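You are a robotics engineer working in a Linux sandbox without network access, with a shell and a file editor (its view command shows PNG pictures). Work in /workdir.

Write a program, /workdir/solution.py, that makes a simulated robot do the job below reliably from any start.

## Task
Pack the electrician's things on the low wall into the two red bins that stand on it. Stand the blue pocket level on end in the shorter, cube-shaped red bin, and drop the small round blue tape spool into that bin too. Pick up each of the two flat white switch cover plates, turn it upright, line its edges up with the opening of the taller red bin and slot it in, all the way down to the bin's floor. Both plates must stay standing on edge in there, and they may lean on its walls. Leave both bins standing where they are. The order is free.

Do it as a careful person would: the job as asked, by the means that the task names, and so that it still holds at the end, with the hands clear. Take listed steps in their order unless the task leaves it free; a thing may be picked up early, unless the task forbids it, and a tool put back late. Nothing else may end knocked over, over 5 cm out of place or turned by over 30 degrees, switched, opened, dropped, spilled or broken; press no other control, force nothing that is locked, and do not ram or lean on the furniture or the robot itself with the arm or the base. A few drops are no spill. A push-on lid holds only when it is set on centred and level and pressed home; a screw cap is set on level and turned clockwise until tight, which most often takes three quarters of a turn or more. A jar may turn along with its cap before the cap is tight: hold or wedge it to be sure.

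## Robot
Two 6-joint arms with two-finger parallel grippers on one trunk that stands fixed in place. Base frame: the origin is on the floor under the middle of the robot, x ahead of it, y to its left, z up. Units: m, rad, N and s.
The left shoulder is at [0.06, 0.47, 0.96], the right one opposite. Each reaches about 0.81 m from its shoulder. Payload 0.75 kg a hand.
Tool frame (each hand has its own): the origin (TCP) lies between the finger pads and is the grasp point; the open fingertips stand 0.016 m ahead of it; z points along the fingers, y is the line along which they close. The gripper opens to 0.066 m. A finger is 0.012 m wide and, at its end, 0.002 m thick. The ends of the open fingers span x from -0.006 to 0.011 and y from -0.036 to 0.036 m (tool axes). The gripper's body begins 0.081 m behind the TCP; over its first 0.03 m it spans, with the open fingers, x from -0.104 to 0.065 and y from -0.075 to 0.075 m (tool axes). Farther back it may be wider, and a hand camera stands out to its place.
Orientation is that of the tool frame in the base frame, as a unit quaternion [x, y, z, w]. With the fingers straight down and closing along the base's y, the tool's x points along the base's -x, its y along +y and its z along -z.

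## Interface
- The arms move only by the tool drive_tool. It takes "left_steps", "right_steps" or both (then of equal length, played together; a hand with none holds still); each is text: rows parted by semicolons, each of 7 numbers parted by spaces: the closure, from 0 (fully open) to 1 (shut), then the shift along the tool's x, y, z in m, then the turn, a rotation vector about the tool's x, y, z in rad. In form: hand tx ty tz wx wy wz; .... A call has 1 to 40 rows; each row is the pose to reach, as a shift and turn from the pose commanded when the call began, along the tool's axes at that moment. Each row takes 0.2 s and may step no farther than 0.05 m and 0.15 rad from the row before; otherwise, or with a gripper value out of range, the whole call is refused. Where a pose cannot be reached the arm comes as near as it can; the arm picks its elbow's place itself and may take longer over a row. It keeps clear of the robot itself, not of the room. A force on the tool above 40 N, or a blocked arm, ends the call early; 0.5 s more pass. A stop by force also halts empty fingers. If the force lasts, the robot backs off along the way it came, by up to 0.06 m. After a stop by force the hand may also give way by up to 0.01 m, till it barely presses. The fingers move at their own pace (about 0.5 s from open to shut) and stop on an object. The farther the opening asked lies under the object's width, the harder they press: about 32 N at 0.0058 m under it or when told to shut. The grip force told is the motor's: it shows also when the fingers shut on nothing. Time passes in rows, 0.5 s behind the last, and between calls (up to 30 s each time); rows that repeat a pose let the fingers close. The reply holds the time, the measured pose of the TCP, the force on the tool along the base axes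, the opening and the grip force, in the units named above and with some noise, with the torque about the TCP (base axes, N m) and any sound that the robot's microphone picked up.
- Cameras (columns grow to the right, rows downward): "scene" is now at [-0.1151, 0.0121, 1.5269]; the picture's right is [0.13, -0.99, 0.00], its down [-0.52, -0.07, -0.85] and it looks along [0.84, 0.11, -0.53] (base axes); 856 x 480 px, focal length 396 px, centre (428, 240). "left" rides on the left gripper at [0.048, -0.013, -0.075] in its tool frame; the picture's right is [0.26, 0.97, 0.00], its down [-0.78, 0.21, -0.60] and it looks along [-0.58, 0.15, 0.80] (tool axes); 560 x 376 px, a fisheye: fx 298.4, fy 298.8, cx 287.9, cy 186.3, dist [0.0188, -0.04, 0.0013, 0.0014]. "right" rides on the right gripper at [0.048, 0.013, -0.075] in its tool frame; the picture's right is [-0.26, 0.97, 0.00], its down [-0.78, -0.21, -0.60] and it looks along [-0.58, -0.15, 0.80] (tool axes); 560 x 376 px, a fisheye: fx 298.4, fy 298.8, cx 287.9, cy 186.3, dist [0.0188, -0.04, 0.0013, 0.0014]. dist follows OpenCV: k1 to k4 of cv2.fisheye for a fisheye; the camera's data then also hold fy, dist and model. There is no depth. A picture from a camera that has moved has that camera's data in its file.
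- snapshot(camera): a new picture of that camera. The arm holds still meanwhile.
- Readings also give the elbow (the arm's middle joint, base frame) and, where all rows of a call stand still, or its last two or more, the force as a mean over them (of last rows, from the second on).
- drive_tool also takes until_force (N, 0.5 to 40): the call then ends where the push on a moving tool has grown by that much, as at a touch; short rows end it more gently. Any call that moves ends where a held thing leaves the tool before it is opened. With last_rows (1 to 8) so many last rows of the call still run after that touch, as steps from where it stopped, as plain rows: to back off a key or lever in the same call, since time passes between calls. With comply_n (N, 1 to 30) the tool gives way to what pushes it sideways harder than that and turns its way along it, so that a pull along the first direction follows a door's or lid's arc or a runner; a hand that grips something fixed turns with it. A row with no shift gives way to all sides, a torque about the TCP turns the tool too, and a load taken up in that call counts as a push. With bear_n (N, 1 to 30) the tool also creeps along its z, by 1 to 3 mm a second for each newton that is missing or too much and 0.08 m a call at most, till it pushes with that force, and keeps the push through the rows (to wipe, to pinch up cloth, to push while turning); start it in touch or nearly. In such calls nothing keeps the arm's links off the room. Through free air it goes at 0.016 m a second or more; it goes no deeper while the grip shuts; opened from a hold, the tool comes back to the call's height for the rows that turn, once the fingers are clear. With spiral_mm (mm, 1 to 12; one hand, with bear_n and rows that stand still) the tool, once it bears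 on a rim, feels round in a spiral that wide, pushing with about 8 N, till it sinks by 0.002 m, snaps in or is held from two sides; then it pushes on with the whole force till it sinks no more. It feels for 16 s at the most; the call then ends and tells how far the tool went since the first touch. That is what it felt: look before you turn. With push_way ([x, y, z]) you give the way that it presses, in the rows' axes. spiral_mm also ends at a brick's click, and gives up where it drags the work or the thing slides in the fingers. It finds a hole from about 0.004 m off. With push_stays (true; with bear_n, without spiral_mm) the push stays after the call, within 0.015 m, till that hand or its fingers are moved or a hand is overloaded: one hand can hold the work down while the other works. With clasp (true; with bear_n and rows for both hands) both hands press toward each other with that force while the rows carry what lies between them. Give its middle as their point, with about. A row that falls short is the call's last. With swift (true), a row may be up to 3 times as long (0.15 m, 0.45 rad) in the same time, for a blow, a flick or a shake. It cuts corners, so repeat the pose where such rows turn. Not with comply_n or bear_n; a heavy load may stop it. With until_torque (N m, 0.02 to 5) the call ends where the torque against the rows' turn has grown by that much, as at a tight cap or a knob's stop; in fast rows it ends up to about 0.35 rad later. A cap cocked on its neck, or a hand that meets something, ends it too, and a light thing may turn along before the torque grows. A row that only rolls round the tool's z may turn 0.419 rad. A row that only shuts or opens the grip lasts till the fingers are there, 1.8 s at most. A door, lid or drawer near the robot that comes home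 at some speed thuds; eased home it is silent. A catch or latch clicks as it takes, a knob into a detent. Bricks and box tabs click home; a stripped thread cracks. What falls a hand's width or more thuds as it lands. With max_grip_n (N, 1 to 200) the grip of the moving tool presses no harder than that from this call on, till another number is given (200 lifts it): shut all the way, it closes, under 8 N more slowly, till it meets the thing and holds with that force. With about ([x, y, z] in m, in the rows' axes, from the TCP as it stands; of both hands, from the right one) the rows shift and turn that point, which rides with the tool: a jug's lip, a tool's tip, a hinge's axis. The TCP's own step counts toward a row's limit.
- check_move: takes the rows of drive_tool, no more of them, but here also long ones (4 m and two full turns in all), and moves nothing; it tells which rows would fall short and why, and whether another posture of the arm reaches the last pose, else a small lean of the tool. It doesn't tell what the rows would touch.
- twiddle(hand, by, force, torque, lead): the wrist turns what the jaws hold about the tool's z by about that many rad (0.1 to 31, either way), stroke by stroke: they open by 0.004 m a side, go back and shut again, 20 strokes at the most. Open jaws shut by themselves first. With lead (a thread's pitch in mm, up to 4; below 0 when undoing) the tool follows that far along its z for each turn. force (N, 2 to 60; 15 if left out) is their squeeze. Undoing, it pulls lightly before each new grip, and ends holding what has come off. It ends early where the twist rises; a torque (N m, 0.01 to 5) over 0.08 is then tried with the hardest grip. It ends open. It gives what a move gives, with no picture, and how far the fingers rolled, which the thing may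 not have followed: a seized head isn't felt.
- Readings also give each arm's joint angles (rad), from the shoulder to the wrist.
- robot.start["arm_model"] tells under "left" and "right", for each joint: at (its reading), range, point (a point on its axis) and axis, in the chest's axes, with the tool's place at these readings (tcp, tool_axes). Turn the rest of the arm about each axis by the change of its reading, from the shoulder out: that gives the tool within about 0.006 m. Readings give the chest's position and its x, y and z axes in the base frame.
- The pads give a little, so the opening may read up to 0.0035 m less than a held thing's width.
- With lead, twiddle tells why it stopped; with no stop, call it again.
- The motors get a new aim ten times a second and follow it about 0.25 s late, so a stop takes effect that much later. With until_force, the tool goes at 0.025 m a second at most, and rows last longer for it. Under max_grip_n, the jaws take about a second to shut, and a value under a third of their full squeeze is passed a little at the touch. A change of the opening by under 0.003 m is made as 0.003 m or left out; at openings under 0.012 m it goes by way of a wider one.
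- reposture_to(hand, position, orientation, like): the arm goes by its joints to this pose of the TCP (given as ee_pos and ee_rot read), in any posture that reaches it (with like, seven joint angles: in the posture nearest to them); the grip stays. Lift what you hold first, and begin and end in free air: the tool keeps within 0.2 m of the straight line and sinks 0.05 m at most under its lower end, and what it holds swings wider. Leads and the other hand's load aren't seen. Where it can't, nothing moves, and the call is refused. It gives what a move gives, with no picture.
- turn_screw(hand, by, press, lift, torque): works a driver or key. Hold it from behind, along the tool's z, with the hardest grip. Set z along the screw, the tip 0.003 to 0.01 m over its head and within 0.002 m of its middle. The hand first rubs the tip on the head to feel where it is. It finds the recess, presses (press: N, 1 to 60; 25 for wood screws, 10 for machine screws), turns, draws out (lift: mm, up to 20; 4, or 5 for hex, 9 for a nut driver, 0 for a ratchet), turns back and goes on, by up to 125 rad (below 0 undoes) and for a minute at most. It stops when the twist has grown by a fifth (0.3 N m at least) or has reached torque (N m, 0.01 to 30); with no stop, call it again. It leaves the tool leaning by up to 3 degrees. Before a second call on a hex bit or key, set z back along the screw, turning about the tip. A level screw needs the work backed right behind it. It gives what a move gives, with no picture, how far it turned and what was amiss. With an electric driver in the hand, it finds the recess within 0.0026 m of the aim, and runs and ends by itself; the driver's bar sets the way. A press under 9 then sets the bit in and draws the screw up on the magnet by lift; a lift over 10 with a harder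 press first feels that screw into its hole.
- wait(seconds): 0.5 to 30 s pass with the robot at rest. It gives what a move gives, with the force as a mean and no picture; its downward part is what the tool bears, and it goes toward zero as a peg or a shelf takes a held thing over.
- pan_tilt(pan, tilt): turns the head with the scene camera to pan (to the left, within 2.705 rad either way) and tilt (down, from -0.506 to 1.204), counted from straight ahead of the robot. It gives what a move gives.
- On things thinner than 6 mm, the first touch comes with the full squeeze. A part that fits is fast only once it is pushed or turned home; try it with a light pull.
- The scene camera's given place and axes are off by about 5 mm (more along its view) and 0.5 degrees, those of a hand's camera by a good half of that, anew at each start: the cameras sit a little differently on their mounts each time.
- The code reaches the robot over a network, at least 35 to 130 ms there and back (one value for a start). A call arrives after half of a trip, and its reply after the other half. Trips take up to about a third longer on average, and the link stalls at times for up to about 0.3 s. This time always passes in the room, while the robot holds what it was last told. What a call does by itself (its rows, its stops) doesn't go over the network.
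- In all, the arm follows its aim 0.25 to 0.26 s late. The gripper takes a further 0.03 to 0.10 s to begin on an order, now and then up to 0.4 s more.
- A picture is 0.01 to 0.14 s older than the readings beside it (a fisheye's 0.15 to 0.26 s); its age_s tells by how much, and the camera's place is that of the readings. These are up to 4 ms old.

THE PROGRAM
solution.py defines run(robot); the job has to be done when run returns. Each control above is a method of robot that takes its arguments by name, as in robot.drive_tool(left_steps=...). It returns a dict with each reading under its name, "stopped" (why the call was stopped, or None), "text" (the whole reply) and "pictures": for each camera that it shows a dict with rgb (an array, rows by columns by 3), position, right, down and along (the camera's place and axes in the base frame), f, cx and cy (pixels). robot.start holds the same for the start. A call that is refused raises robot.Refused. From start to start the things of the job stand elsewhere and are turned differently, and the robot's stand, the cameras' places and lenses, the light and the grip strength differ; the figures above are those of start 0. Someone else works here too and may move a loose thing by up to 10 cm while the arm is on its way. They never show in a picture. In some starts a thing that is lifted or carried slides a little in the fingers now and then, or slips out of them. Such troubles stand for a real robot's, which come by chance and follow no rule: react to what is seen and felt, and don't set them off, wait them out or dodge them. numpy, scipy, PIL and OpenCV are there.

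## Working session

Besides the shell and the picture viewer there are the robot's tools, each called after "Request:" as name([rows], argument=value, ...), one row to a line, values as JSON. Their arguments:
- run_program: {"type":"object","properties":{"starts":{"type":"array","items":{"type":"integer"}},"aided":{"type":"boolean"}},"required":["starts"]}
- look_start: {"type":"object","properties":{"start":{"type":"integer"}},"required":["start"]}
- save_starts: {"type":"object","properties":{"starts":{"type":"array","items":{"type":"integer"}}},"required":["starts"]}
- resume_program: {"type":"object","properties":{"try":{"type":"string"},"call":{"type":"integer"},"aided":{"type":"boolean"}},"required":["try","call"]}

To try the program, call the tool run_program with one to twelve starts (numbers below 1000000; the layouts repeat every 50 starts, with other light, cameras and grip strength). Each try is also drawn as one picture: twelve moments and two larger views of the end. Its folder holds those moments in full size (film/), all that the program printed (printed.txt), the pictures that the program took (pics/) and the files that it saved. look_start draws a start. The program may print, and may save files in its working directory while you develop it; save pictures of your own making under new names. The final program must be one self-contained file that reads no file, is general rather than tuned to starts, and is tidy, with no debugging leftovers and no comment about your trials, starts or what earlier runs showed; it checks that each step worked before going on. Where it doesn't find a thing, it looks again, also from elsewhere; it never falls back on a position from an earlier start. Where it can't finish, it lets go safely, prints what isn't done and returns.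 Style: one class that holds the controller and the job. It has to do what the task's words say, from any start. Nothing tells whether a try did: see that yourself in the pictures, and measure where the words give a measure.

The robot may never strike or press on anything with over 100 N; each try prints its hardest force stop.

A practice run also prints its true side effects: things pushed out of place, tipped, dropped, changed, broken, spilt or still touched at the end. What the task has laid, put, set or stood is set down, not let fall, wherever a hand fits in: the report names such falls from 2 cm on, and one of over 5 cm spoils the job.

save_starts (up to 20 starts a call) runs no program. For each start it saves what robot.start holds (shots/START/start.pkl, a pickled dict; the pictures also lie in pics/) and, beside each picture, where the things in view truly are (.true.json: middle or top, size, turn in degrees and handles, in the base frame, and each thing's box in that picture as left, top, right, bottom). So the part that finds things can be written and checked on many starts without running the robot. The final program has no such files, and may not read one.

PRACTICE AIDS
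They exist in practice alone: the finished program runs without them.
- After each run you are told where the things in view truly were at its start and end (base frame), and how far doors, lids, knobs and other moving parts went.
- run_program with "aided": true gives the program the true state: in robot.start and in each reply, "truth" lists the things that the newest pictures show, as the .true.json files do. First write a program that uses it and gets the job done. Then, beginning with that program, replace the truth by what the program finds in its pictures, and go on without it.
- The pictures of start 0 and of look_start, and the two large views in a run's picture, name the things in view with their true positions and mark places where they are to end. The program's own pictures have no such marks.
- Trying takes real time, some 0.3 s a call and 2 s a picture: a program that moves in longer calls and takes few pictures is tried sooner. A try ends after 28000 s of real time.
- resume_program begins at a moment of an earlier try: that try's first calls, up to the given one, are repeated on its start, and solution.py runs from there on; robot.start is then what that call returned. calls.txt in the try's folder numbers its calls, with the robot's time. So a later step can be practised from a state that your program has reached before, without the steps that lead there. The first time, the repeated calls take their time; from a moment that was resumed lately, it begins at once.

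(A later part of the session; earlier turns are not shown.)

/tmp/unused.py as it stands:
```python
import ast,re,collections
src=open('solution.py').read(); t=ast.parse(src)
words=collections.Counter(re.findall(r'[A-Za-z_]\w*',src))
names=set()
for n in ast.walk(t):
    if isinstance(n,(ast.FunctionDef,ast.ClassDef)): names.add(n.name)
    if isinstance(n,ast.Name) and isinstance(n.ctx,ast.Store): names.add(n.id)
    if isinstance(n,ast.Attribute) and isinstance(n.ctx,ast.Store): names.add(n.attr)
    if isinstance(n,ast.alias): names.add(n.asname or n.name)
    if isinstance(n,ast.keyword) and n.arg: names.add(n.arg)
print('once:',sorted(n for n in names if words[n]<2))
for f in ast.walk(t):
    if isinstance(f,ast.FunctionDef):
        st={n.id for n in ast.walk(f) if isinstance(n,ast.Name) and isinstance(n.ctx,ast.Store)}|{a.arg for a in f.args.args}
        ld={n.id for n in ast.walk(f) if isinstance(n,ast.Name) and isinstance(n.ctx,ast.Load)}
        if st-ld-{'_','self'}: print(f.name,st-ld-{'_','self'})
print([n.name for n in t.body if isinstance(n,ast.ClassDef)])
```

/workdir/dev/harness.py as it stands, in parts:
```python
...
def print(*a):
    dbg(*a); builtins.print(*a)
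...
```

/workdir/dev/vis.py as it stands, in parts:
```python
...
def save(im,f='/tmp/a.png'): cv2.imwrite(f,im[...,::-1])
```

View /tmp/b.png

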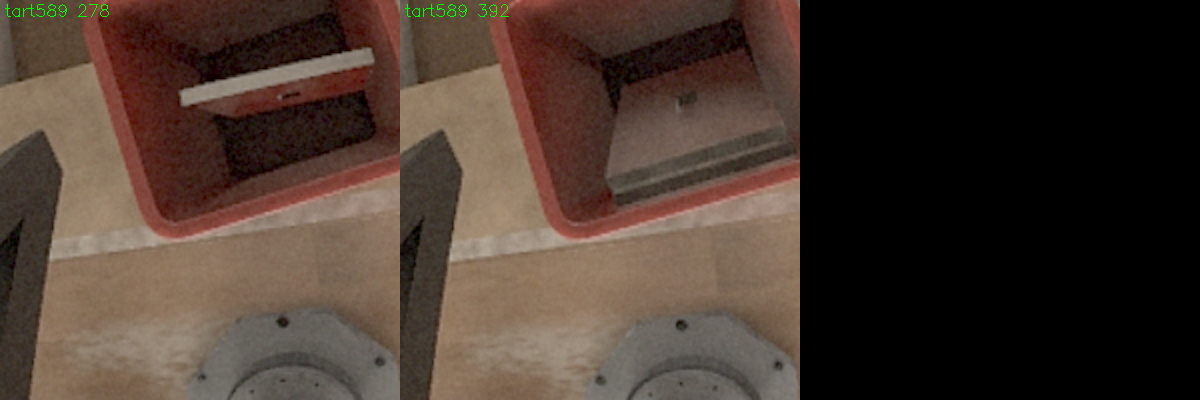

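```bash
cd /workdir; ls runs/075_start633/pics | grep png | head -14; python3 -c "
from PIL import Image
import glob
l=sorted(glob.glob('runs/075_start633/pics/*_left.png'))
print(l[:9])
l=[p for p in l if int(p.split('/')[-1][:3])<=40][-2:]
ims=[Image.open(p).convert('RGB') for p in ['runs/075_start625/pics/377_right.png','runs/075_start642/pics/386_right.png']+l]
W=Image.new('RGB',(1680,1128))
for i,im in enumerate(ims): W.paste(im.resize((840,564),Image.LANCZOS),((i%2)*840,(i//2)*564))
W.save('/tmp/b2.png')
"; sed -n 170,378p dev/p4_exec.py
```

```text
000_left.png
000_right.png
000_scene.png
004_left.png
009_right.png
013_scene.png
018_left.png
021_left.png
027_left.png
031_left.png
034_left.png
039_left.png
049_scene.png
052_scene.png
['runs/075_start633/pics/000_left.png', 'runs/075_start633/pics/004_left.png', 'runs/075_start633/pics/018_left.png', 'runs/075_start633/pics/021_left.png', 'runs/075_start633/pics/027_left.png', 'runs/075_start633/pics/031_left.png', 'runs/075_start633/pics/034_left.png', 'runs/075_start633/pics/039_left.png', 'runs/075_start633/pics/062_left.png']
        self.bear_out(view, things)
        arm.calibrated = True

    def take_turn(self, hand):
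        """Gets the other arm out of the way."""
        self.park(other_hand(hand))

    # ------------------------------------------------------------ picking up and setting down

    def arrive(self, hand, make_plan, *things, second_look=False):
        """Goes to the start of a plan, and plans again till a look from there bears the plan out."""
        for _ in range(4):
            plan = make_plan()
            if not plan:
                raise Setback(f"the {hand} hand finds no way to reach the {things[0].name}")
            before = [thing.pose for thing in things]
            if not self.held(hand) and self.arms[hand].gap != plan.gap:
                self.set_gap(hand, plan.gap)
            self.travel(hand, plan.q)
            self.confirm(hand, *things)
            if second_look:
                self.confirm("scene", things[-1])
            changes = np.array([apart(pose, thing.pose) for pose, thing in zip(before, things)])
            if np.all(changes < (0.005, 4 * DEG)):
                plan.relative = [inverse(before[0]) @ pose for pose in plan.poses]
                return plan
        if not things[0].holder:
            things[0].missed = hand
        raise Setback(f"the {things[0].name} doesn't stay put")

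    def back_out(self, hand):
        """Leaves a tight place by the way noted for it; if that is out of reach, upward from the shoulder."""
        arm = self.arms[hand]
        path = subdivided([self.tool_at(hand, arm.goal), *arm.way_out], 0.016, 0.1)
        if arm.way_out and not self.trace(hand, path, arm.goal):
            arm.way_out = [self.tool_at(hand, arm.goal - [0, lift, 0, 0, 0, 0]) for lift in (0.04, 0.08, 0.12)]
        while arm.way_out:
            self.follow(hand, arm.way_out[:1], 0.06)
            del arm.way_out[0]

    def pick(self, hand, thing, make_plan):
        """Takes hold of a thing by a plan, looking on the way in, and lifts it."""
        camera = "scene" if thing.model is MODELS["plate"] else hand
        leeway = [0.01 if thing is self.level else 0.005, 0.005, 0.005]
        plan = self.arrive(hand, make_plan, thing, second_look=camera != hand)
        *approach, grasp = plan.relative
        self.arms[hand].way_out, thing.touched = plan.poses[-2::-1], True
        for stops, speed in (([*approach, between(approach[-1], grasp, 0.55)], 0.08), ([grasp], 0.04)):
            before = thing.pose
            self.follow(hand, [thing.pose @ stop for stop in stops], speed)
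            self.confirm(camera, thing)
            if np.linalg.norm(carried(inverse(before), thing.pose[:3, 3]) / leeway) > 1:
                raise Setback(f"the {thing.name} has shifted")
        self.settle(hand, 0.003)
        self.close_on(hand, thing, plan.gap)
        thing.lay_at = thing.pose @ plan.end
        self.put(thing, self.seated(thing, inverse(self.tool(hand)) @ thing.lay_at),
                 [0.002, 0.0005, 0.002, 1 * DEG, 3 * DEG, 1 * DEG], hand)
        self.arms[hand].way_out = []
        self.follow(hand, [self.stand_off(hand, self.tool(hand), Z * 0.035)], 0.05)
        self.confirm(camera, thing)

    def close_on(self, hand, thing, gap):
        """Shuts the fingers with a thing's forces in turn, checking the opening after each.

        Fingers that have caught the spool's lower flange, where it would pop out, try again higher up.
        """
        narrowest, widest = thing.model.grips
        for _ in range(3):
            for force in thing.model.squeezes:
                with suppress(Setback):  # A slide from the spool's flange onto its core stops the call.
                    self.set_gap(hand, 0, max_grip_n=force)
                opening = self.reading[f"{hand}_finger_gap"]
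                if not narrowest < opening < widest:
                    break
            else:
                return
            self.set_gap(hand, gap)
            if thing is not self.spool or opening < widest:
                break
            self.follow(hand, [frame(Z * 0.0025) @ self.tool(hand)], 0.04)
            self.settle(hand, 0.0015)
        raise Setback(f"the fingers didn't close on the {thing.name}")

    def seated(self, thing, pose):
        """A thing's pose in the hand once the fingers have squared it and centred it."""
        faces = pose[:3, 2 if thing.model is MODELS["plate"] else 1]
        if thing is self.spool:
            faces = unit(Y - pose[1, 2] * pose[:3, 2])
        squared = frame(turn=np.cross(faces * np.sign(faces[1]), Y)) @ pose
        return frame(-Y * squared[1, 3]) @ squared

    def lower(self, hand, target, path, looks=(), feel=0.0):
        """Takes the load along a path in a target's frame, looking before some of its stops.

        With feel it goes up to that much further, till the arm falls behind its aim because
        the load stands. An arm that stays behind well before the end has met something.
        """
        load, arm, end = self.held(hand), self.arms[hand], path[-1][2, 3]
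        if feel:
            path = path[:-1] + [frame(Z * height) @ path[-1] for height in np.arange(0.012, -feel - 0.001, -0.004)]
        for k, stop in enumerate(path):
            if k in looks:
                before = target.pose
                self.confirm(hand, target, load, trusting=load is not self.level)
                if apart(before, target.pose)[0] > 0.008:
                    raise Setback(f"the {target.name} has shifted")
            arm.way_out.insert(0, self.tool_at(hand, arm.goal))
            goal = target.pose @ stop @ inverse(load.pose)
            self.follow(hand, [goal], 0.05)
            if stop[2, 3] > end + 0.01:
                self.settle(hand, 0.0038)
            behind = self.tool(hand)[2, 3] - goal[2, 3]
            left = behind + stop[2, 3] - end
            if behind > 0.007:
                self.follow(hand, [frame(Z * (behind - 0.003)) @ goal], 0.05)
                if left > 0.025:
                    raise Setback(f"the {load.name} has met something on its way down")
            if behind > 0.0038 and left < 0.025:
                return

    def release(self, hand, gap):
        """Opens the fingers; the load is then a thing of the room again."""
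        load = self.held(hand)
        pose = self.place(load)
        self.set_gap(hand, gap)
        self.put(load, pose, [0.003] * 3 + [2 * DEG] * 3)
        return load

    def put_in(self, hand, plan, looks, feel=0.0):
        """Lowers the load into a bin and lets go. One that slips out on the way down is looked for in the bin, too."""
        try:
            self.lower(hand, self.bin_for(self.held(hand)), plan.path, looks, feel)
        except Setback:
            if self.gripping(hand):
                raise
        self.stow(self.release(hand, plan.gap), plan.path[-1])

    def lay_down(self, hand, *places, **options):
        """Lays the load on the wall, at the best of some places."""
        load = self.held(hand)
        plan = self.arrive(hand, lambda: self.plan_laying(hand, *places, **options), load)
        self.lower(hand, self.wall, plan.path)
        self.release(hand, plan.gap)
        spot = (*load.pose[:2, 3], WALL_TOP + load.model.size[2] / 2)
        self.put(load, frame(spot, Z * heading_of(load.pose[:3, 0])), self.play(load))
        self.arms[hand].way_out = plan.poses[-1:]
        self.back_out(hand)
        self.confirm(hand, load)

    def put_back(self, hand):
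        """Lays a load that can't be packed now down about where it was picked up."""
        x, y = self.held(hand).lay_at[:2, 3]
        self.lay_down(hand, costs((0.022, 0.03, 0.042, 0.056, 0.07), 0.05, x - self.wall.pose[0, 3]),
                      costs(y + np.array([0, -0.015, 0.015, -0.04, 0.04, -0.08, 0.08]), 0.05, y))

    # ------------------------------------------------------------ the level and the spool

    def pack_level(self):
        hand, level, cube = "left", self.level, self.cube
        self.take_turn(hand)
        if not level.packed:
            self.calibrate(hand, level, cube)
            if not level.holder:
                if level.touched:
                    self.find_side(hand)
                self.pick(hand, level, lambda: self.plan_level(hand))
                if hoist := self.plan_hoist(hand):
                    self.follow(hand, hoist.poses, 0.1)
            if not self.plan_standing(hand, level.pose):
                self.put_back(hand)
                raise Setback("the level can't be stood in the cube bin as it is held")
            plan = self.arrive(hand, lambda: self.plan_standing(hand, level.pose), cube, level, second_look=True)
            self.put_in(hand, plan, (2, 3), feel=0.016)
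            self.arms[hand].way_out = [self.stand_off(hand, self.tool(hand), -0.06 * self.tool(hand)[:3, 2])]
            self.back_out(hand)
        self.find_standing(self.peer(hand, cube).view)

    def find_side(self, hand):
        """Finds out which of its sides the level lies on, once it has been handled."""
        level, found = self.level, []
        x, y, heading = *level.pose[:2, 3], heading_of(level.pose[:3, 0])
        self.travel(hand, self.viewpoint(hand, level.pose[:3, 3], 5, 0.2))
        view = self.take(hand)
        for level.model in MODELS["level"], MODELS["level on its side"]:
            lying = frame((x, y, WALL_TOP + level.model.size[2] / 2), Z * heading)
            found.append((self.try_pose(view, level, lying, self.play(level)), level.model))
        best, level.model = max(found, key=lambda pair: pair[0].score)
        self.put(level, best.pose, self.play(level))
        self.absorb(view)

    def find_standing(self, view):
        """Makes sure that the level is in the cube bin, and finds out how it stands there."""
        level, cube, spread = self.level, self.cube, [0.003, 0.003, 0.001] + [3 * DEG] * 3
        stood, length = cube.pose @ level.inside, level.model.size[0]
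        if self.choose(view, level, [stood], spread).match < 0.5:
            foot = np.array([*carried(stood, X * length / 2)[:2], WALL_TOP + BIN_FLOOR])
            guesses = [stood]
            for heading, roll in itertools.product(np.arange(0, 360, 20) * DEG, (0, math.pi / 2)):
                way, spot = cube.pose[:3, :2].T @ spin(Z, heading)[:3, 0], carried(inverse(cube.pose), foot)[:2]
                reach = np.min((cube.model.size[:2] / 2 - 0.016 - spot * np.sign(way)) / (np.abs(way) + 1e-6))
                guesses.append(frame(foot, Z * heading) @ spin(Y, math.atan2(reach, cube.model.size[2]))
                               @ frame(Z * length / 2) @ hanging(roll))
            if self.choose(view, level, guesses, spread).match < 0.4:
                level.packed, level.done, level.pose = False, False, None
                raise Setback("the level isn't seen in the cube bin")
        level.inside = inverse(cube.pose) @ level.pose

    def relay_spool(self):
```

View /tmp/b2.png

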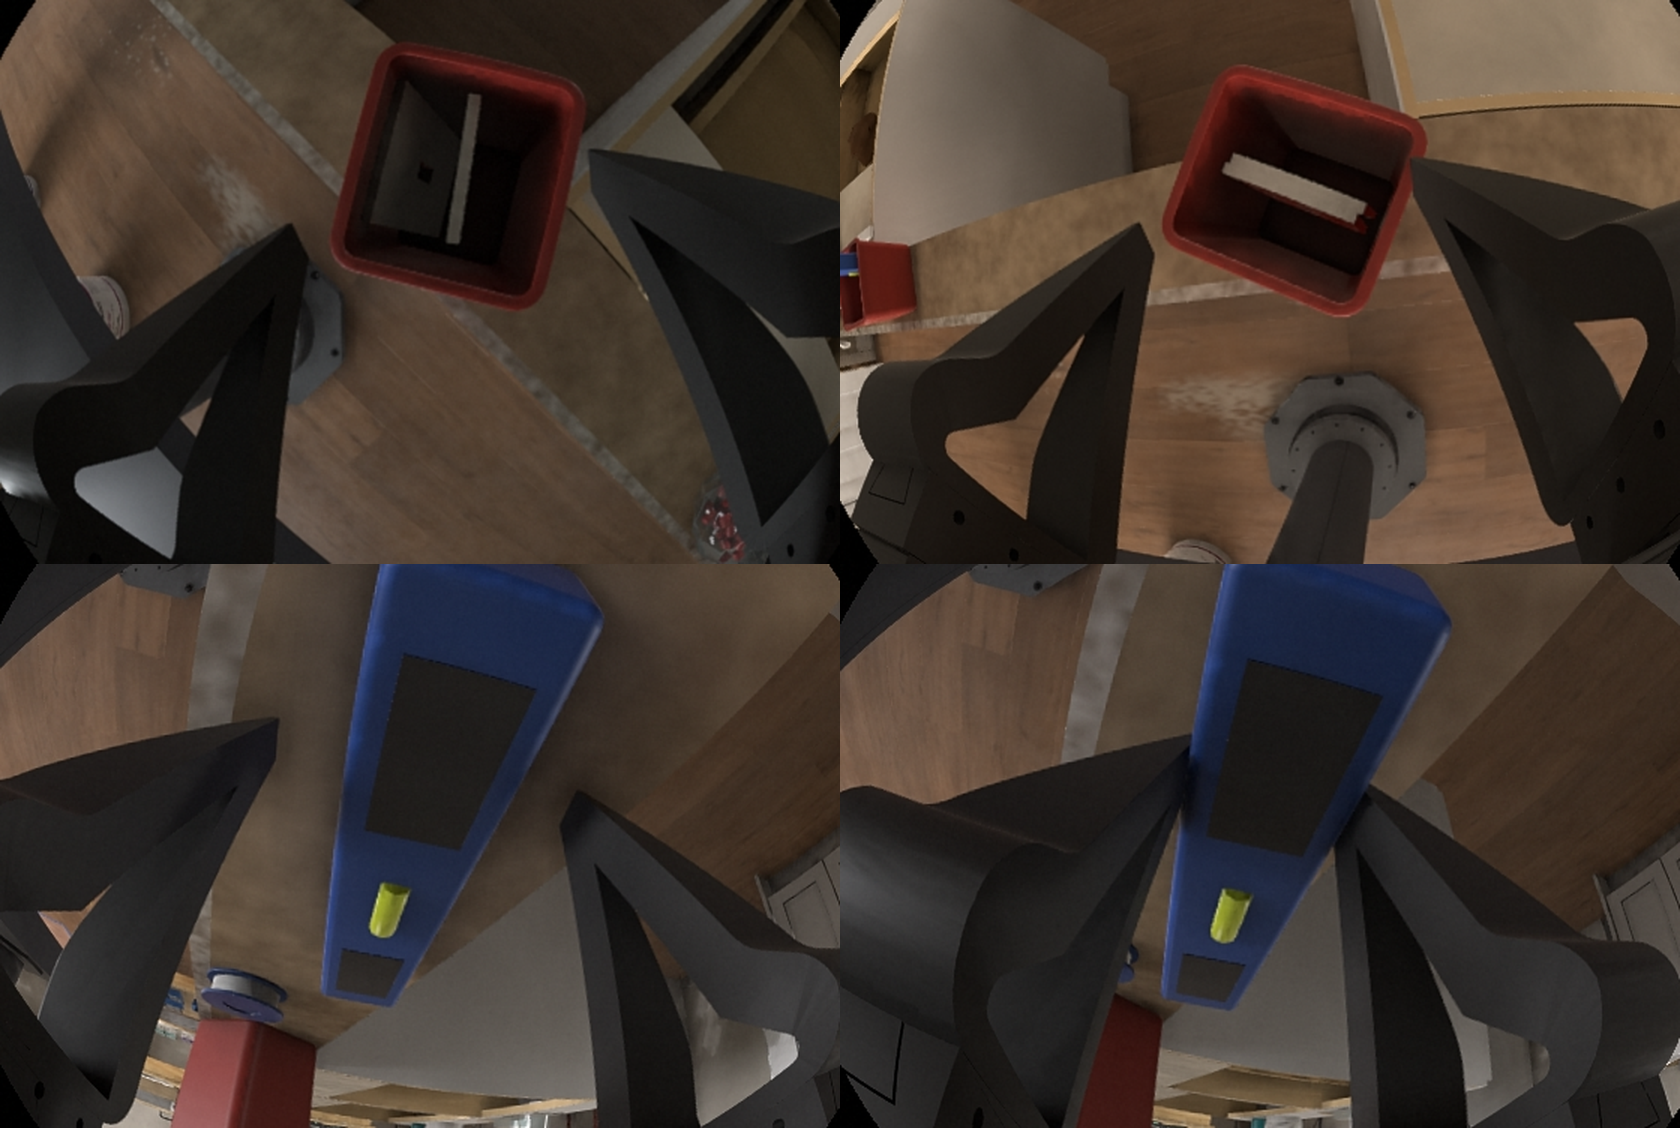

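```bash
cd /workdir; sed -n 1,115p dev/p3_job.py; sed -n 160,350p dev/p2_ctrl.py
```

```text
    # ------------------------------------------------------------ planning

    def passage(self, hand, poses, gap, obstacles, needed, **notes):
        """Rates a path of the hand by its clearance and by the strain of the arm."""
        if not all(self.postures(hand, pose) for pose in poses):
            return None
        space = room(hand_model(hand, round(gap * 1000)), poses[::-1], obstacles, needed)
        entry = space > needed and self.entry(hand, poses)
        return entry and Record(hand=hand, poses=poses, gap=gap, clearance=space, q=entry.q, cost=entry.cost, **notes)

    def viewpoint(self, hand, target, slant, distance, swerve=0):
        """A posture with the elbow bent whose camera looks down at a point from about that slant and distance."""
        obstacles, heading = self.obstacles(), heading_of(target - self.arms[hand].shoulder)
        model = hand_model(hand, round(FULL_GAP * 1000))

        def rate(choice, _):
            turned, slanted, roll, away = choice
            pose = (frame(target) @ pointing(heading + turned * DEG, slanted * DEG, roll * DEG)
                    @ frame(-Z * away, Y * 25 * DEG) @ frame(-CAMERA))
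            entry = self.entry(hand, [pose])
            if not entry or entry.q[2] < self.arms[hand].crook + STRAIGHT:
                return None
            return Record(q=entry.q, cost=entry.cost, clearance=room(model, [pose], obstacles, limit=0.05))

        best = best_of(choices(costs((swerve - 25, swerve, swerve + 25), 0.0002, swerve),
                               costs(range(slant, slant + 53, 4), 0.0005, slant),
                               costs((0, -90, 90, -150, 150), 0.00001),
                               costs((distance - 0.03, distance, distance + 0.04), 0.1, distance)), rate, 0.05, 0.02)
        if not best:
            raise Setback(f"the {hand} hand finds no place to look from")
        return best.q

    def toward(self, hand, pose):
        """The level direction from a shoulder to a pose."""
        return unit((pose[:3, 3] - self.arms[hand].shoulder) * [1, 1, 0])

    def stand_off(self, hand, pose, shift):
        """A shifted tool pose that leans toward the robot as far as the arm's reach needs."""
        back, arm = np.cross(self.toward(hand, pose), Z), self.arms[hand]
        for lean in range(0, 21, 4):
            moved = frame(pose[:3, 3] + shift, back * lean * DEG) @ frame(-pose[:3, 3]) @ pose
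            if np.linalg.norm(moved[:3, 3] - moved[:3, 2] * arm.palm - arm.shoulder) < 0.965 * (arm.upper + arm.fore):
                break
        return moved

    def plan_standing(self, hand, grip):
        """How to lower the level, held like this, past the cube bin's rim and on into a far corner."""
        obstacles, (length, width, thick) = self.obstacles(self.level), self.level.model.size
        floor = frame(Z * (BIN_FLOOR - self.cube.model.size[2] / 2))
        half = self.cube.model.size[0] / 2 - 0.005 - BIN_WALL - 0.005
        corners = {corner: 0.004 * (1 - unit(self.cube.pose[:3, :2] @ corner) @ self.toward(hand, self.cube.pose))
                   for corner in itertools.product((-1, 1), repeat=2)}

        def rate(choice, needed):
            corner, turn = choice
            foot = np.abs(spin(Z, turn * DEG)[:2, :2]) @ [width / 2, thick / 2]
            path = [floor @ frame((*(corner * (half - foot) * out), length / 2 + height)) @ hanging(turn * DEG)
                    for out, height in ((0.5, 0.11), (0.5, 0.07), (0.85, 0.03), (1, 0))]
            poses = [self.cube.pose @ pose @ inverse(grip) for pose in path]
            poses.append(poses[-1] @ frame(-Z * 0.06))
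            return self.passage(hand, poses, width + 0.02, obstacles, needed, path=path)

        turns = {turn: 0.003 * (turn % 90 > 0) for turn in range(0, 360, 30)}
        return best_of(choices(corners, turns), rate, 0.012, 0.003)

    def plan_level(self, hand):
        """A grip across the level, toward the end that will be its top."""
        obstacles = self.obstacles(self.level, wall=False)
        wall = placed(WALL, frame(-Z * 0.008) @ self.wall.pose)
        obstacles, standing = joined([obstacles, wall]), {}

        def rate(choice, needed):
            end, cant, up, tilt, roll = choice
            hold = frame((-up, 0, 0.0002 * abs(cant) - 0.003)) @ pointing(0, tilt * DEG, roll * DEG) @ frame(-FINGERTIP)
            grasp = self.level.pose @ spin(Z, end * DEG) @ spin(X, cant * DEG) @ hold
            poses = [self.stand_off(hand, grasp, -0.06 * grasp[:3, 2]), grasp]
            pick = self.passage(hand, poses, FULL_GAP, obstacles, needed, end=spin(Z, end * DEG))
            if pick and choice[2:] not in standing:
                standing[choice[2:]] = self.plan_standing(hand, inverse(hold))
            if pick and standing[choice[2:]]:
                pick.cost += 0.012 - standing[choice[2:]].score
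                return pick
            return None

        return best_of(choices({0: 0, 180: 0}, costs((0, -6, 6, -12, 12), 0.0003),
                               costs((0.015, 0.025, 0.035, 0.045, 0.06), 0.1, 0.025),
                               costs((0, 15, 30, 45), 0.00005, 30), {0: 0, 180: 0.003}), rate, 0.012, 0.003)

    def plan_hoist(self, hand):
        """How to raise the level till it has room to turn, without stretching the arm.

        It is kept flat and along the wall, where it would stay if it fell.
        """
        arm, grip, obstacles = self.arms[hand], self.level.pose, self.obstacles()
        body = joined([hand_model(hand, 32), placed(self.level.model.body, grip)])
        start = self.tool_at(hand, arm.goal)
        middle = carried(start, grip[:3, 3])
        askew = wrapped(math.pi / 2 - heading_of(start[:3, :3] @ grip[:3, 0]), math.pi)
        aside = self.wall.pose[0, 3] + WALL_WIDTH / 2 - middle[0]
        rise = WALL_TOP + self.cube.model.size[2] + 0.04 - middle[2]

        def rate(choice, _):
            along, *shares = choice
            lined_up = [frame(middle + X * aside * share + Y * along, Z * askew * share) @ frame(-middle) @ start
                        for share in shares]
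            poses = [self.stand_off(hand, pose, Z * rise * part) for pose, part in zip(lined_up, (0.25, 1))]
            path = subdivided([start, *poses], 0.016, 0.1)[1:]
            trace = self.trace(hand, path, arm.goal)
            return trace and Record(poses=poses, clearance=room(body, path, obstacles),
                                    cost=0.03 * max(0, 0.5 + arm.crook - min(q[2] for q in trace)))

        return best_of(choices(costs((0, -0.02, 0.02, 0.04), 0.03), costs((1, 0.5, 0), 0.002, 1),
                               costs((1, 0.7, 0.4, 0), 0.006, 1)), rate, 0.012, 0.003)

        arm.goal = q
        return q + arm.trim - self.lag(hand, q, arm.ways)

    def order(self, control, **arguments):
        reply = getattr(self.robot, control)(**arguments)
        if "left_ee_pos" in reply:
            self.reading = reply
            self.angles = {hand: self.read_joints(hand) for hand in HANDS}
        return reply

    def drive(self, hand, aims, **options):
        """Sends tool poses as rows, with the opening last asked for."""
        arm = self.arms[hand]
        aims = subdivided([arm.aim] + aims, 0.045, 0.14)[1:]
        for k in range(0, len(aims), 40):
            steps = [inverse(arm.aim) @ aim for aim in aims[k:k + 40]]
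            rows = [[1 - arm.gap / FULL_GAP, *step[:3, 3], *turn_of(step)] for step in steps]
            text = "; ".join(" ".join(f"{value:.5f}" for value in row) for row in rows)
            reply = self.order("drive_tool", **{f"{hand}_steps": text}, **options)
            arm.aim = arm.aim @ steps[-1]
            if reply["stopped"]:
                self.lose_aim(hand)
                raise Setback(f"the {hand} arm was stopped: {reply['stopped']}")

    def lose_aim(self, hand):
        """After a stop the arm aims at about where it is."""
        arm = self.arms[hand]
        arm.goal, arm.ways, arm.trim = self.angles[hand], np.zeros(6), np.zeros(6)
        arm.aim = self.links(hand, arm.goal - self.lag(hand, arm.goal, arm.ways))[2]

    def false_stop(self, hand, why):
        """In a nearly straight arm the joints' friction can read as a force that stops a call."""
        return "force" in why and self.arms[hand].goal[2] < self.arms[hand].crook + STRAIGHT

    def glide(self, hand, postures):
        """Drives through postures that lie close together; after a false stop it goes on by the joints."""
        arm = self.arms[hand]
        aims = [self.links(hand, self.aim_for(hand, q))[2] for q in postures]
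        try:
            self.drive(hand, aims + aims[-1:])
        except Setback as setback:
            if not self.false_stop(hand, str(setback)):
                raise
            reached = np.argmin(np.abs(np.array(postures) - arm.goal).sum(1))
            for q in postures[reached + 1:] or postures[-1:]:
                self.swing(hand, q)

    def follow(self, hand, poses, speed=0.08):
        """Moves the tool along straight lines through the poses."""
        arm = self.arms[hand]
        path = subdivided([self.tool_at(hand, arm.goal)] + poses, speed * 0.2, speed * 1.2)
        postures = self.trace(hand, [between(*path[:2], 0.3), *path[1:]], arm.goal)
        if postures is None:
            raise Setback(f"a path is out of the {hand} arm's reach")
        self.glide(hand, postures)

    def settle(self, hand, tolerance=0.002):
        """Corrects the aim till the readings are at the goal."""
        arm = self.arms[hand]
        for _ in range(3):
            q = self.angles[hand]
            distance, angle = apart(self.tool_at(hand, q), self.tool_at(hand, arm.goal))
            if distance < tolerance and angle < 8 * tolerance:
                return
            short = np.where(np.abs(arm.goal - q) > 0.002, arm.goal - q, 0)
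            onward = short * arm.ways >= 0
            arm.trim = np.clip(arm.trim + np.where(onward, 0.8, 0.4) * short, -0.02, 0.02)
            arm.ways = np.where(onward | (np.abs(short) < 0.004), arm.ways, -arm.ways)
            self.glide(hand, [arm.goal])

    def set_gap(self, hand, gap, **options):
        arm = self.arms[hand]
        arm.gap = gap
        self.drive(hand, [arm.aim] * 3, **options)

    def swing(self, hand, q, stride=0.9):
        """Moves by the joints, in stretches short enough to stay on the planned path.

        A shoulder that turns back has its friction taken up first, or the tool would dip as it sets off.
        After a false stop it goes on, as long as it makes headway.
        """
        arm = self.arms[hand]
        start = arm.goal
        count = max(1, math.ceil(np.max(np.abs(q - start) * [1, 1, 1, 0.7, 1, 0.4]) / stride))
        arm.trim = np.zeros(6)
        turns_back = arm.ways[1] > 0 and q[1] < start[1] - 0.03
        if turns_back:
            arm.ways[1] = -1
        for k in range(0 if turns_back else 1, count + 1):
            reached, stop = arm.goal, start + (q - start) * k / count
            aim = self.aim_for(hand, stop)
            pose = self.links(hand, aim)[2]
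            try:
                reply = self.order("reposture_to", hand=hand, position=pose[:3, 3].tolist(),
                                   orientation=Rotation.from_matrix(pose[:3, :3]).as_quat().tolist(),
                                   like=np.insert(aim, 2, 0).tolist())
            except self.robot.Refused as refusal:
                arm.goal = reached
                if stride < 0.15:
                    raise Setback(f"the {hand} arm refused a move: {refusal}") from None
                self.swing(hand, stop, stride / 2.5)
                continue
            arm.aim = pose
            if reply["stopped"]:
                self.lose_aim(hand)
                headway = np.abs(stop - reached).sum() - np.abs(stop - arm.goal).sum()
                if headway < 0.03 or not self.false_stop(hand, reply["stopped"]):
                    raise Setback(f"the {hand} arm was stopped: {reply['stopped']}")
                self.swing(hand, stop, stride)

    def hops(self, hand, start, goal, point):
        """Ways from start to goal that keep a point of the tool, as seen from above, on the line between."""
        arm = self.arms[hand]

        def spot(q):
            return carried(self.tool_at(hand, q), point)

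        def bent(q, target):
            for _ in range(5):
                slope = np.array([spot(q + 1e-4 * way) - spot(q) for way in np.eye(6)[:3]]).T * 1e4
                q = q + np.r_[np.clip(np.linalg.pinv(slope, rcond=0.05) @ (target - spot(q)), -0.3, 0.3), 0, 0, 0]
                q = np.clip(q, np.maximum(arm.low, [-9, -9, arm.crook + 0.3, -9, -9, -9]), arm.high)
            return q

        a, b, found = spot(start), spot(goal), []
        shares = np.linspace(0, 1, max(5, math.ceil(np.abs(goal - start).max() / 0.6) + 2))[1:-1]
        rises = ((0, 2), (0, 1), (0, 0.5), (0.03, 0.5), (0.06, 0.5), (0.1, 0.5))
        for (up, power), (sets_off, arrives) in itertools.product(rises, ((0, 1), (0.3, 1), (0.2, 0.75))):
            targets = [a + (b - a) * [s, ramp(s, sets_off, arrives), s ** power] + Z * up * math.sin(math.pi * s) ** 0.5
                       for s in shares]
            found.append((0.05 * up + 0.002 * (2 - power),
                          [bent(start + (goal - start) * s, target) for s, target in zip(shares, targets)]))
        return found

    def route(self, hand, start, goal):
        """Postures from start to goal between which the hand and its load stay clear.

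        Where the way begins or ends in a tight place, the room wanted grows with the distance from there.
        """
        obstacles, load = self.obstacles(), self.held(hand)
        model = hand_model(hand, round(max(self.arms[hand].gap, self.reading[f"{hand}_finger_gap"]) * 1000))
        if load:
            model = joined([model, placed(load.model.body, load.pose)])

        def room_at(q):
            return clearance(placed(model, self.tool_at(hand, q)), obstacles, 0.04)

        def rooms_at(q):
            """The clearance, and how far it is from what is wanted."""
            spot, space = self.tool_at(hand, q)[:3, 3], room_at(q)
            return space, space - min(enough, *(tight + 0.3 * np.linalg.norm(spot - end) for end, tight in ends))

        def detours(q):
            shifts = ((0, 0.05), (0, 0.1), (0, 0.16), (0.06, 0.03), (0.06, 0.1), (0.13, 0.06), (0.2, 0.15))
            moved = [(back, up, self.posture(hand, frame((-back, 0, up)) @ self.tool_at(hand, q), q))
                     for back, up in shifts]
            return [(0.02 * up + 0.04 * back, via) for back, up, via in moved if via is not None]

        @lru_cache(maxsize=None)
        def stretch(a, b):
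            a, b = np.array(a), np.array(b)
            count = math.ceil(np.abs(b - a) @ [0.6, 0.6, 0.5, 0.2, 0.3, 0.12] / 0.04) + 2
            return np.min([rooms_at(q) for q in np.linspace(a, b, count)], 0)

        def rate(vias, _):
            stops = [tuple(q) for q in (start, *vias, goal)]
            space, spare = np.min(list(map(stretch, stops, stops[1:])), 0)
            return space > least and Record(stops=[*vias, goal], clearance=enough + spare)

        ends = [(self.tool_at(hand, q)[:3, 3], room_at(q)) for q in (start, goal)]
        enough, least = 0.035, min(0.012, *(tight - 0.004 for _, tight in ends))
        first, middle, last = detours(start), detours((start + goal) / 2), detours(goal)
        candidates = [(0, [])] + [(cost, [via]) for cost, via in first + middle + last]
        candidates += [(a + b, [one, two]) for (a, one), (b, two) in itertools.product(first, last)]
        if load and np.abs(goal - start).max() > 0.25:
            candidates = [(cost + 0.012, vias) for cost, vias in candidates]
            candidates += self.hops(hand, start, goal, load.pose[:3, 3])
        best = best_of(candidates, rate, enough, -enough)
        if not best:
            raise Setback(f"no clear way for the {hand} arm")
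        return best.stops

    def travel(self, hand, q):
        for stop in self.route(hand, self.arms[hand].goal, q):
            self.swing(hand, stop)

    def parking(self, hand):
        y = self.arms[hand].shoulder[1]
        return self.postures(hand, frame((0.27, y + math.copysign(0.08, y), 1.16)) @ pointing(0, 0))[0]

    # ------------------------------------------------------------ the filter
```

```bash
cd /workdir; cmp solution.py runs/075_start633/solution.py && cmp solution.py runs/074_start640/solution.py && echo "same as tried"; python3 -m py_compile solution.py && echo compiles; awk 'length>120' solution.py | wc -l; python3 /tmp/unused.py; grep -nE "open\(|pickle|\.load\(|imwrite|truth|\.save\(|debug|TODO|trial|start [0-9]" solution.py; grep -nE "^class |^import |^from |^def run" solution.py; grep -n "print(" solution.py; for d in runs/074_* runs/075_*; do echo "$(basename $d): $(sort $d/printed.txt | uniq -c | tr '\n' '|' | cut -c1-260)"; done
```

```text
same as tried
compiles
0
once: ['__init__', 'max_grip_n', 'orientation', 'repeat', 'returnPoints']
['Setback', 'Packer']
7:import itertools
8:import math
9:from contextlib import suppress
10:from functools import lru_cache, partial
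11:from types import SimpleNamespace as Record
13:import cv2
14:import numpy as np
15:from scipy.ndimage import gaussian_filter1d
16:from scipy.spatial import ConvexHull
17:from scipy.spatial.transform import Rotation
418:class Setback(Exception):
422:class Packer:
2092:def run(robot):
2048:                print(f"Setback: {setback}")
2087:                print(f"Not done: the {thing.name} isn't packed.")
2089:                print(f"The {thing.name} is in its bin, but seems to lean by over 30 degrees.")
074_start600: 
074_start603: 
074_start613: 
074_start617:       1 Setback: the first plate isn't where it was|
074_start620:       1 Setback: the second plate isn't where it was|
074_start629: 
074_start630: 
074_start637:       1 Setback: a path is out of the right arm's reach|      1 Setback: the first plate has turned in the fingers|      1 Setback: the second plate can't be slotted in as it is held|
074_start640:       1 Setback: the level has shifted|
074_start654: 
075_start602: 
075_start608:       1 Setback: the first plate isn't where it was|
075_start614: 
075_start619: 
075_start625: 
075_start628: 
075_start633:       1 Not done: the level isn't packed.|      1 Setback: the left arm was stopped: stopped (left hand): the held thing left the tool; the commanded pose is now the measured one|      9 Setback: the level isn't found|
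075_start642:       1 Setback: the first plate isn't where it was|
075_start646: 
075_start651: 
```

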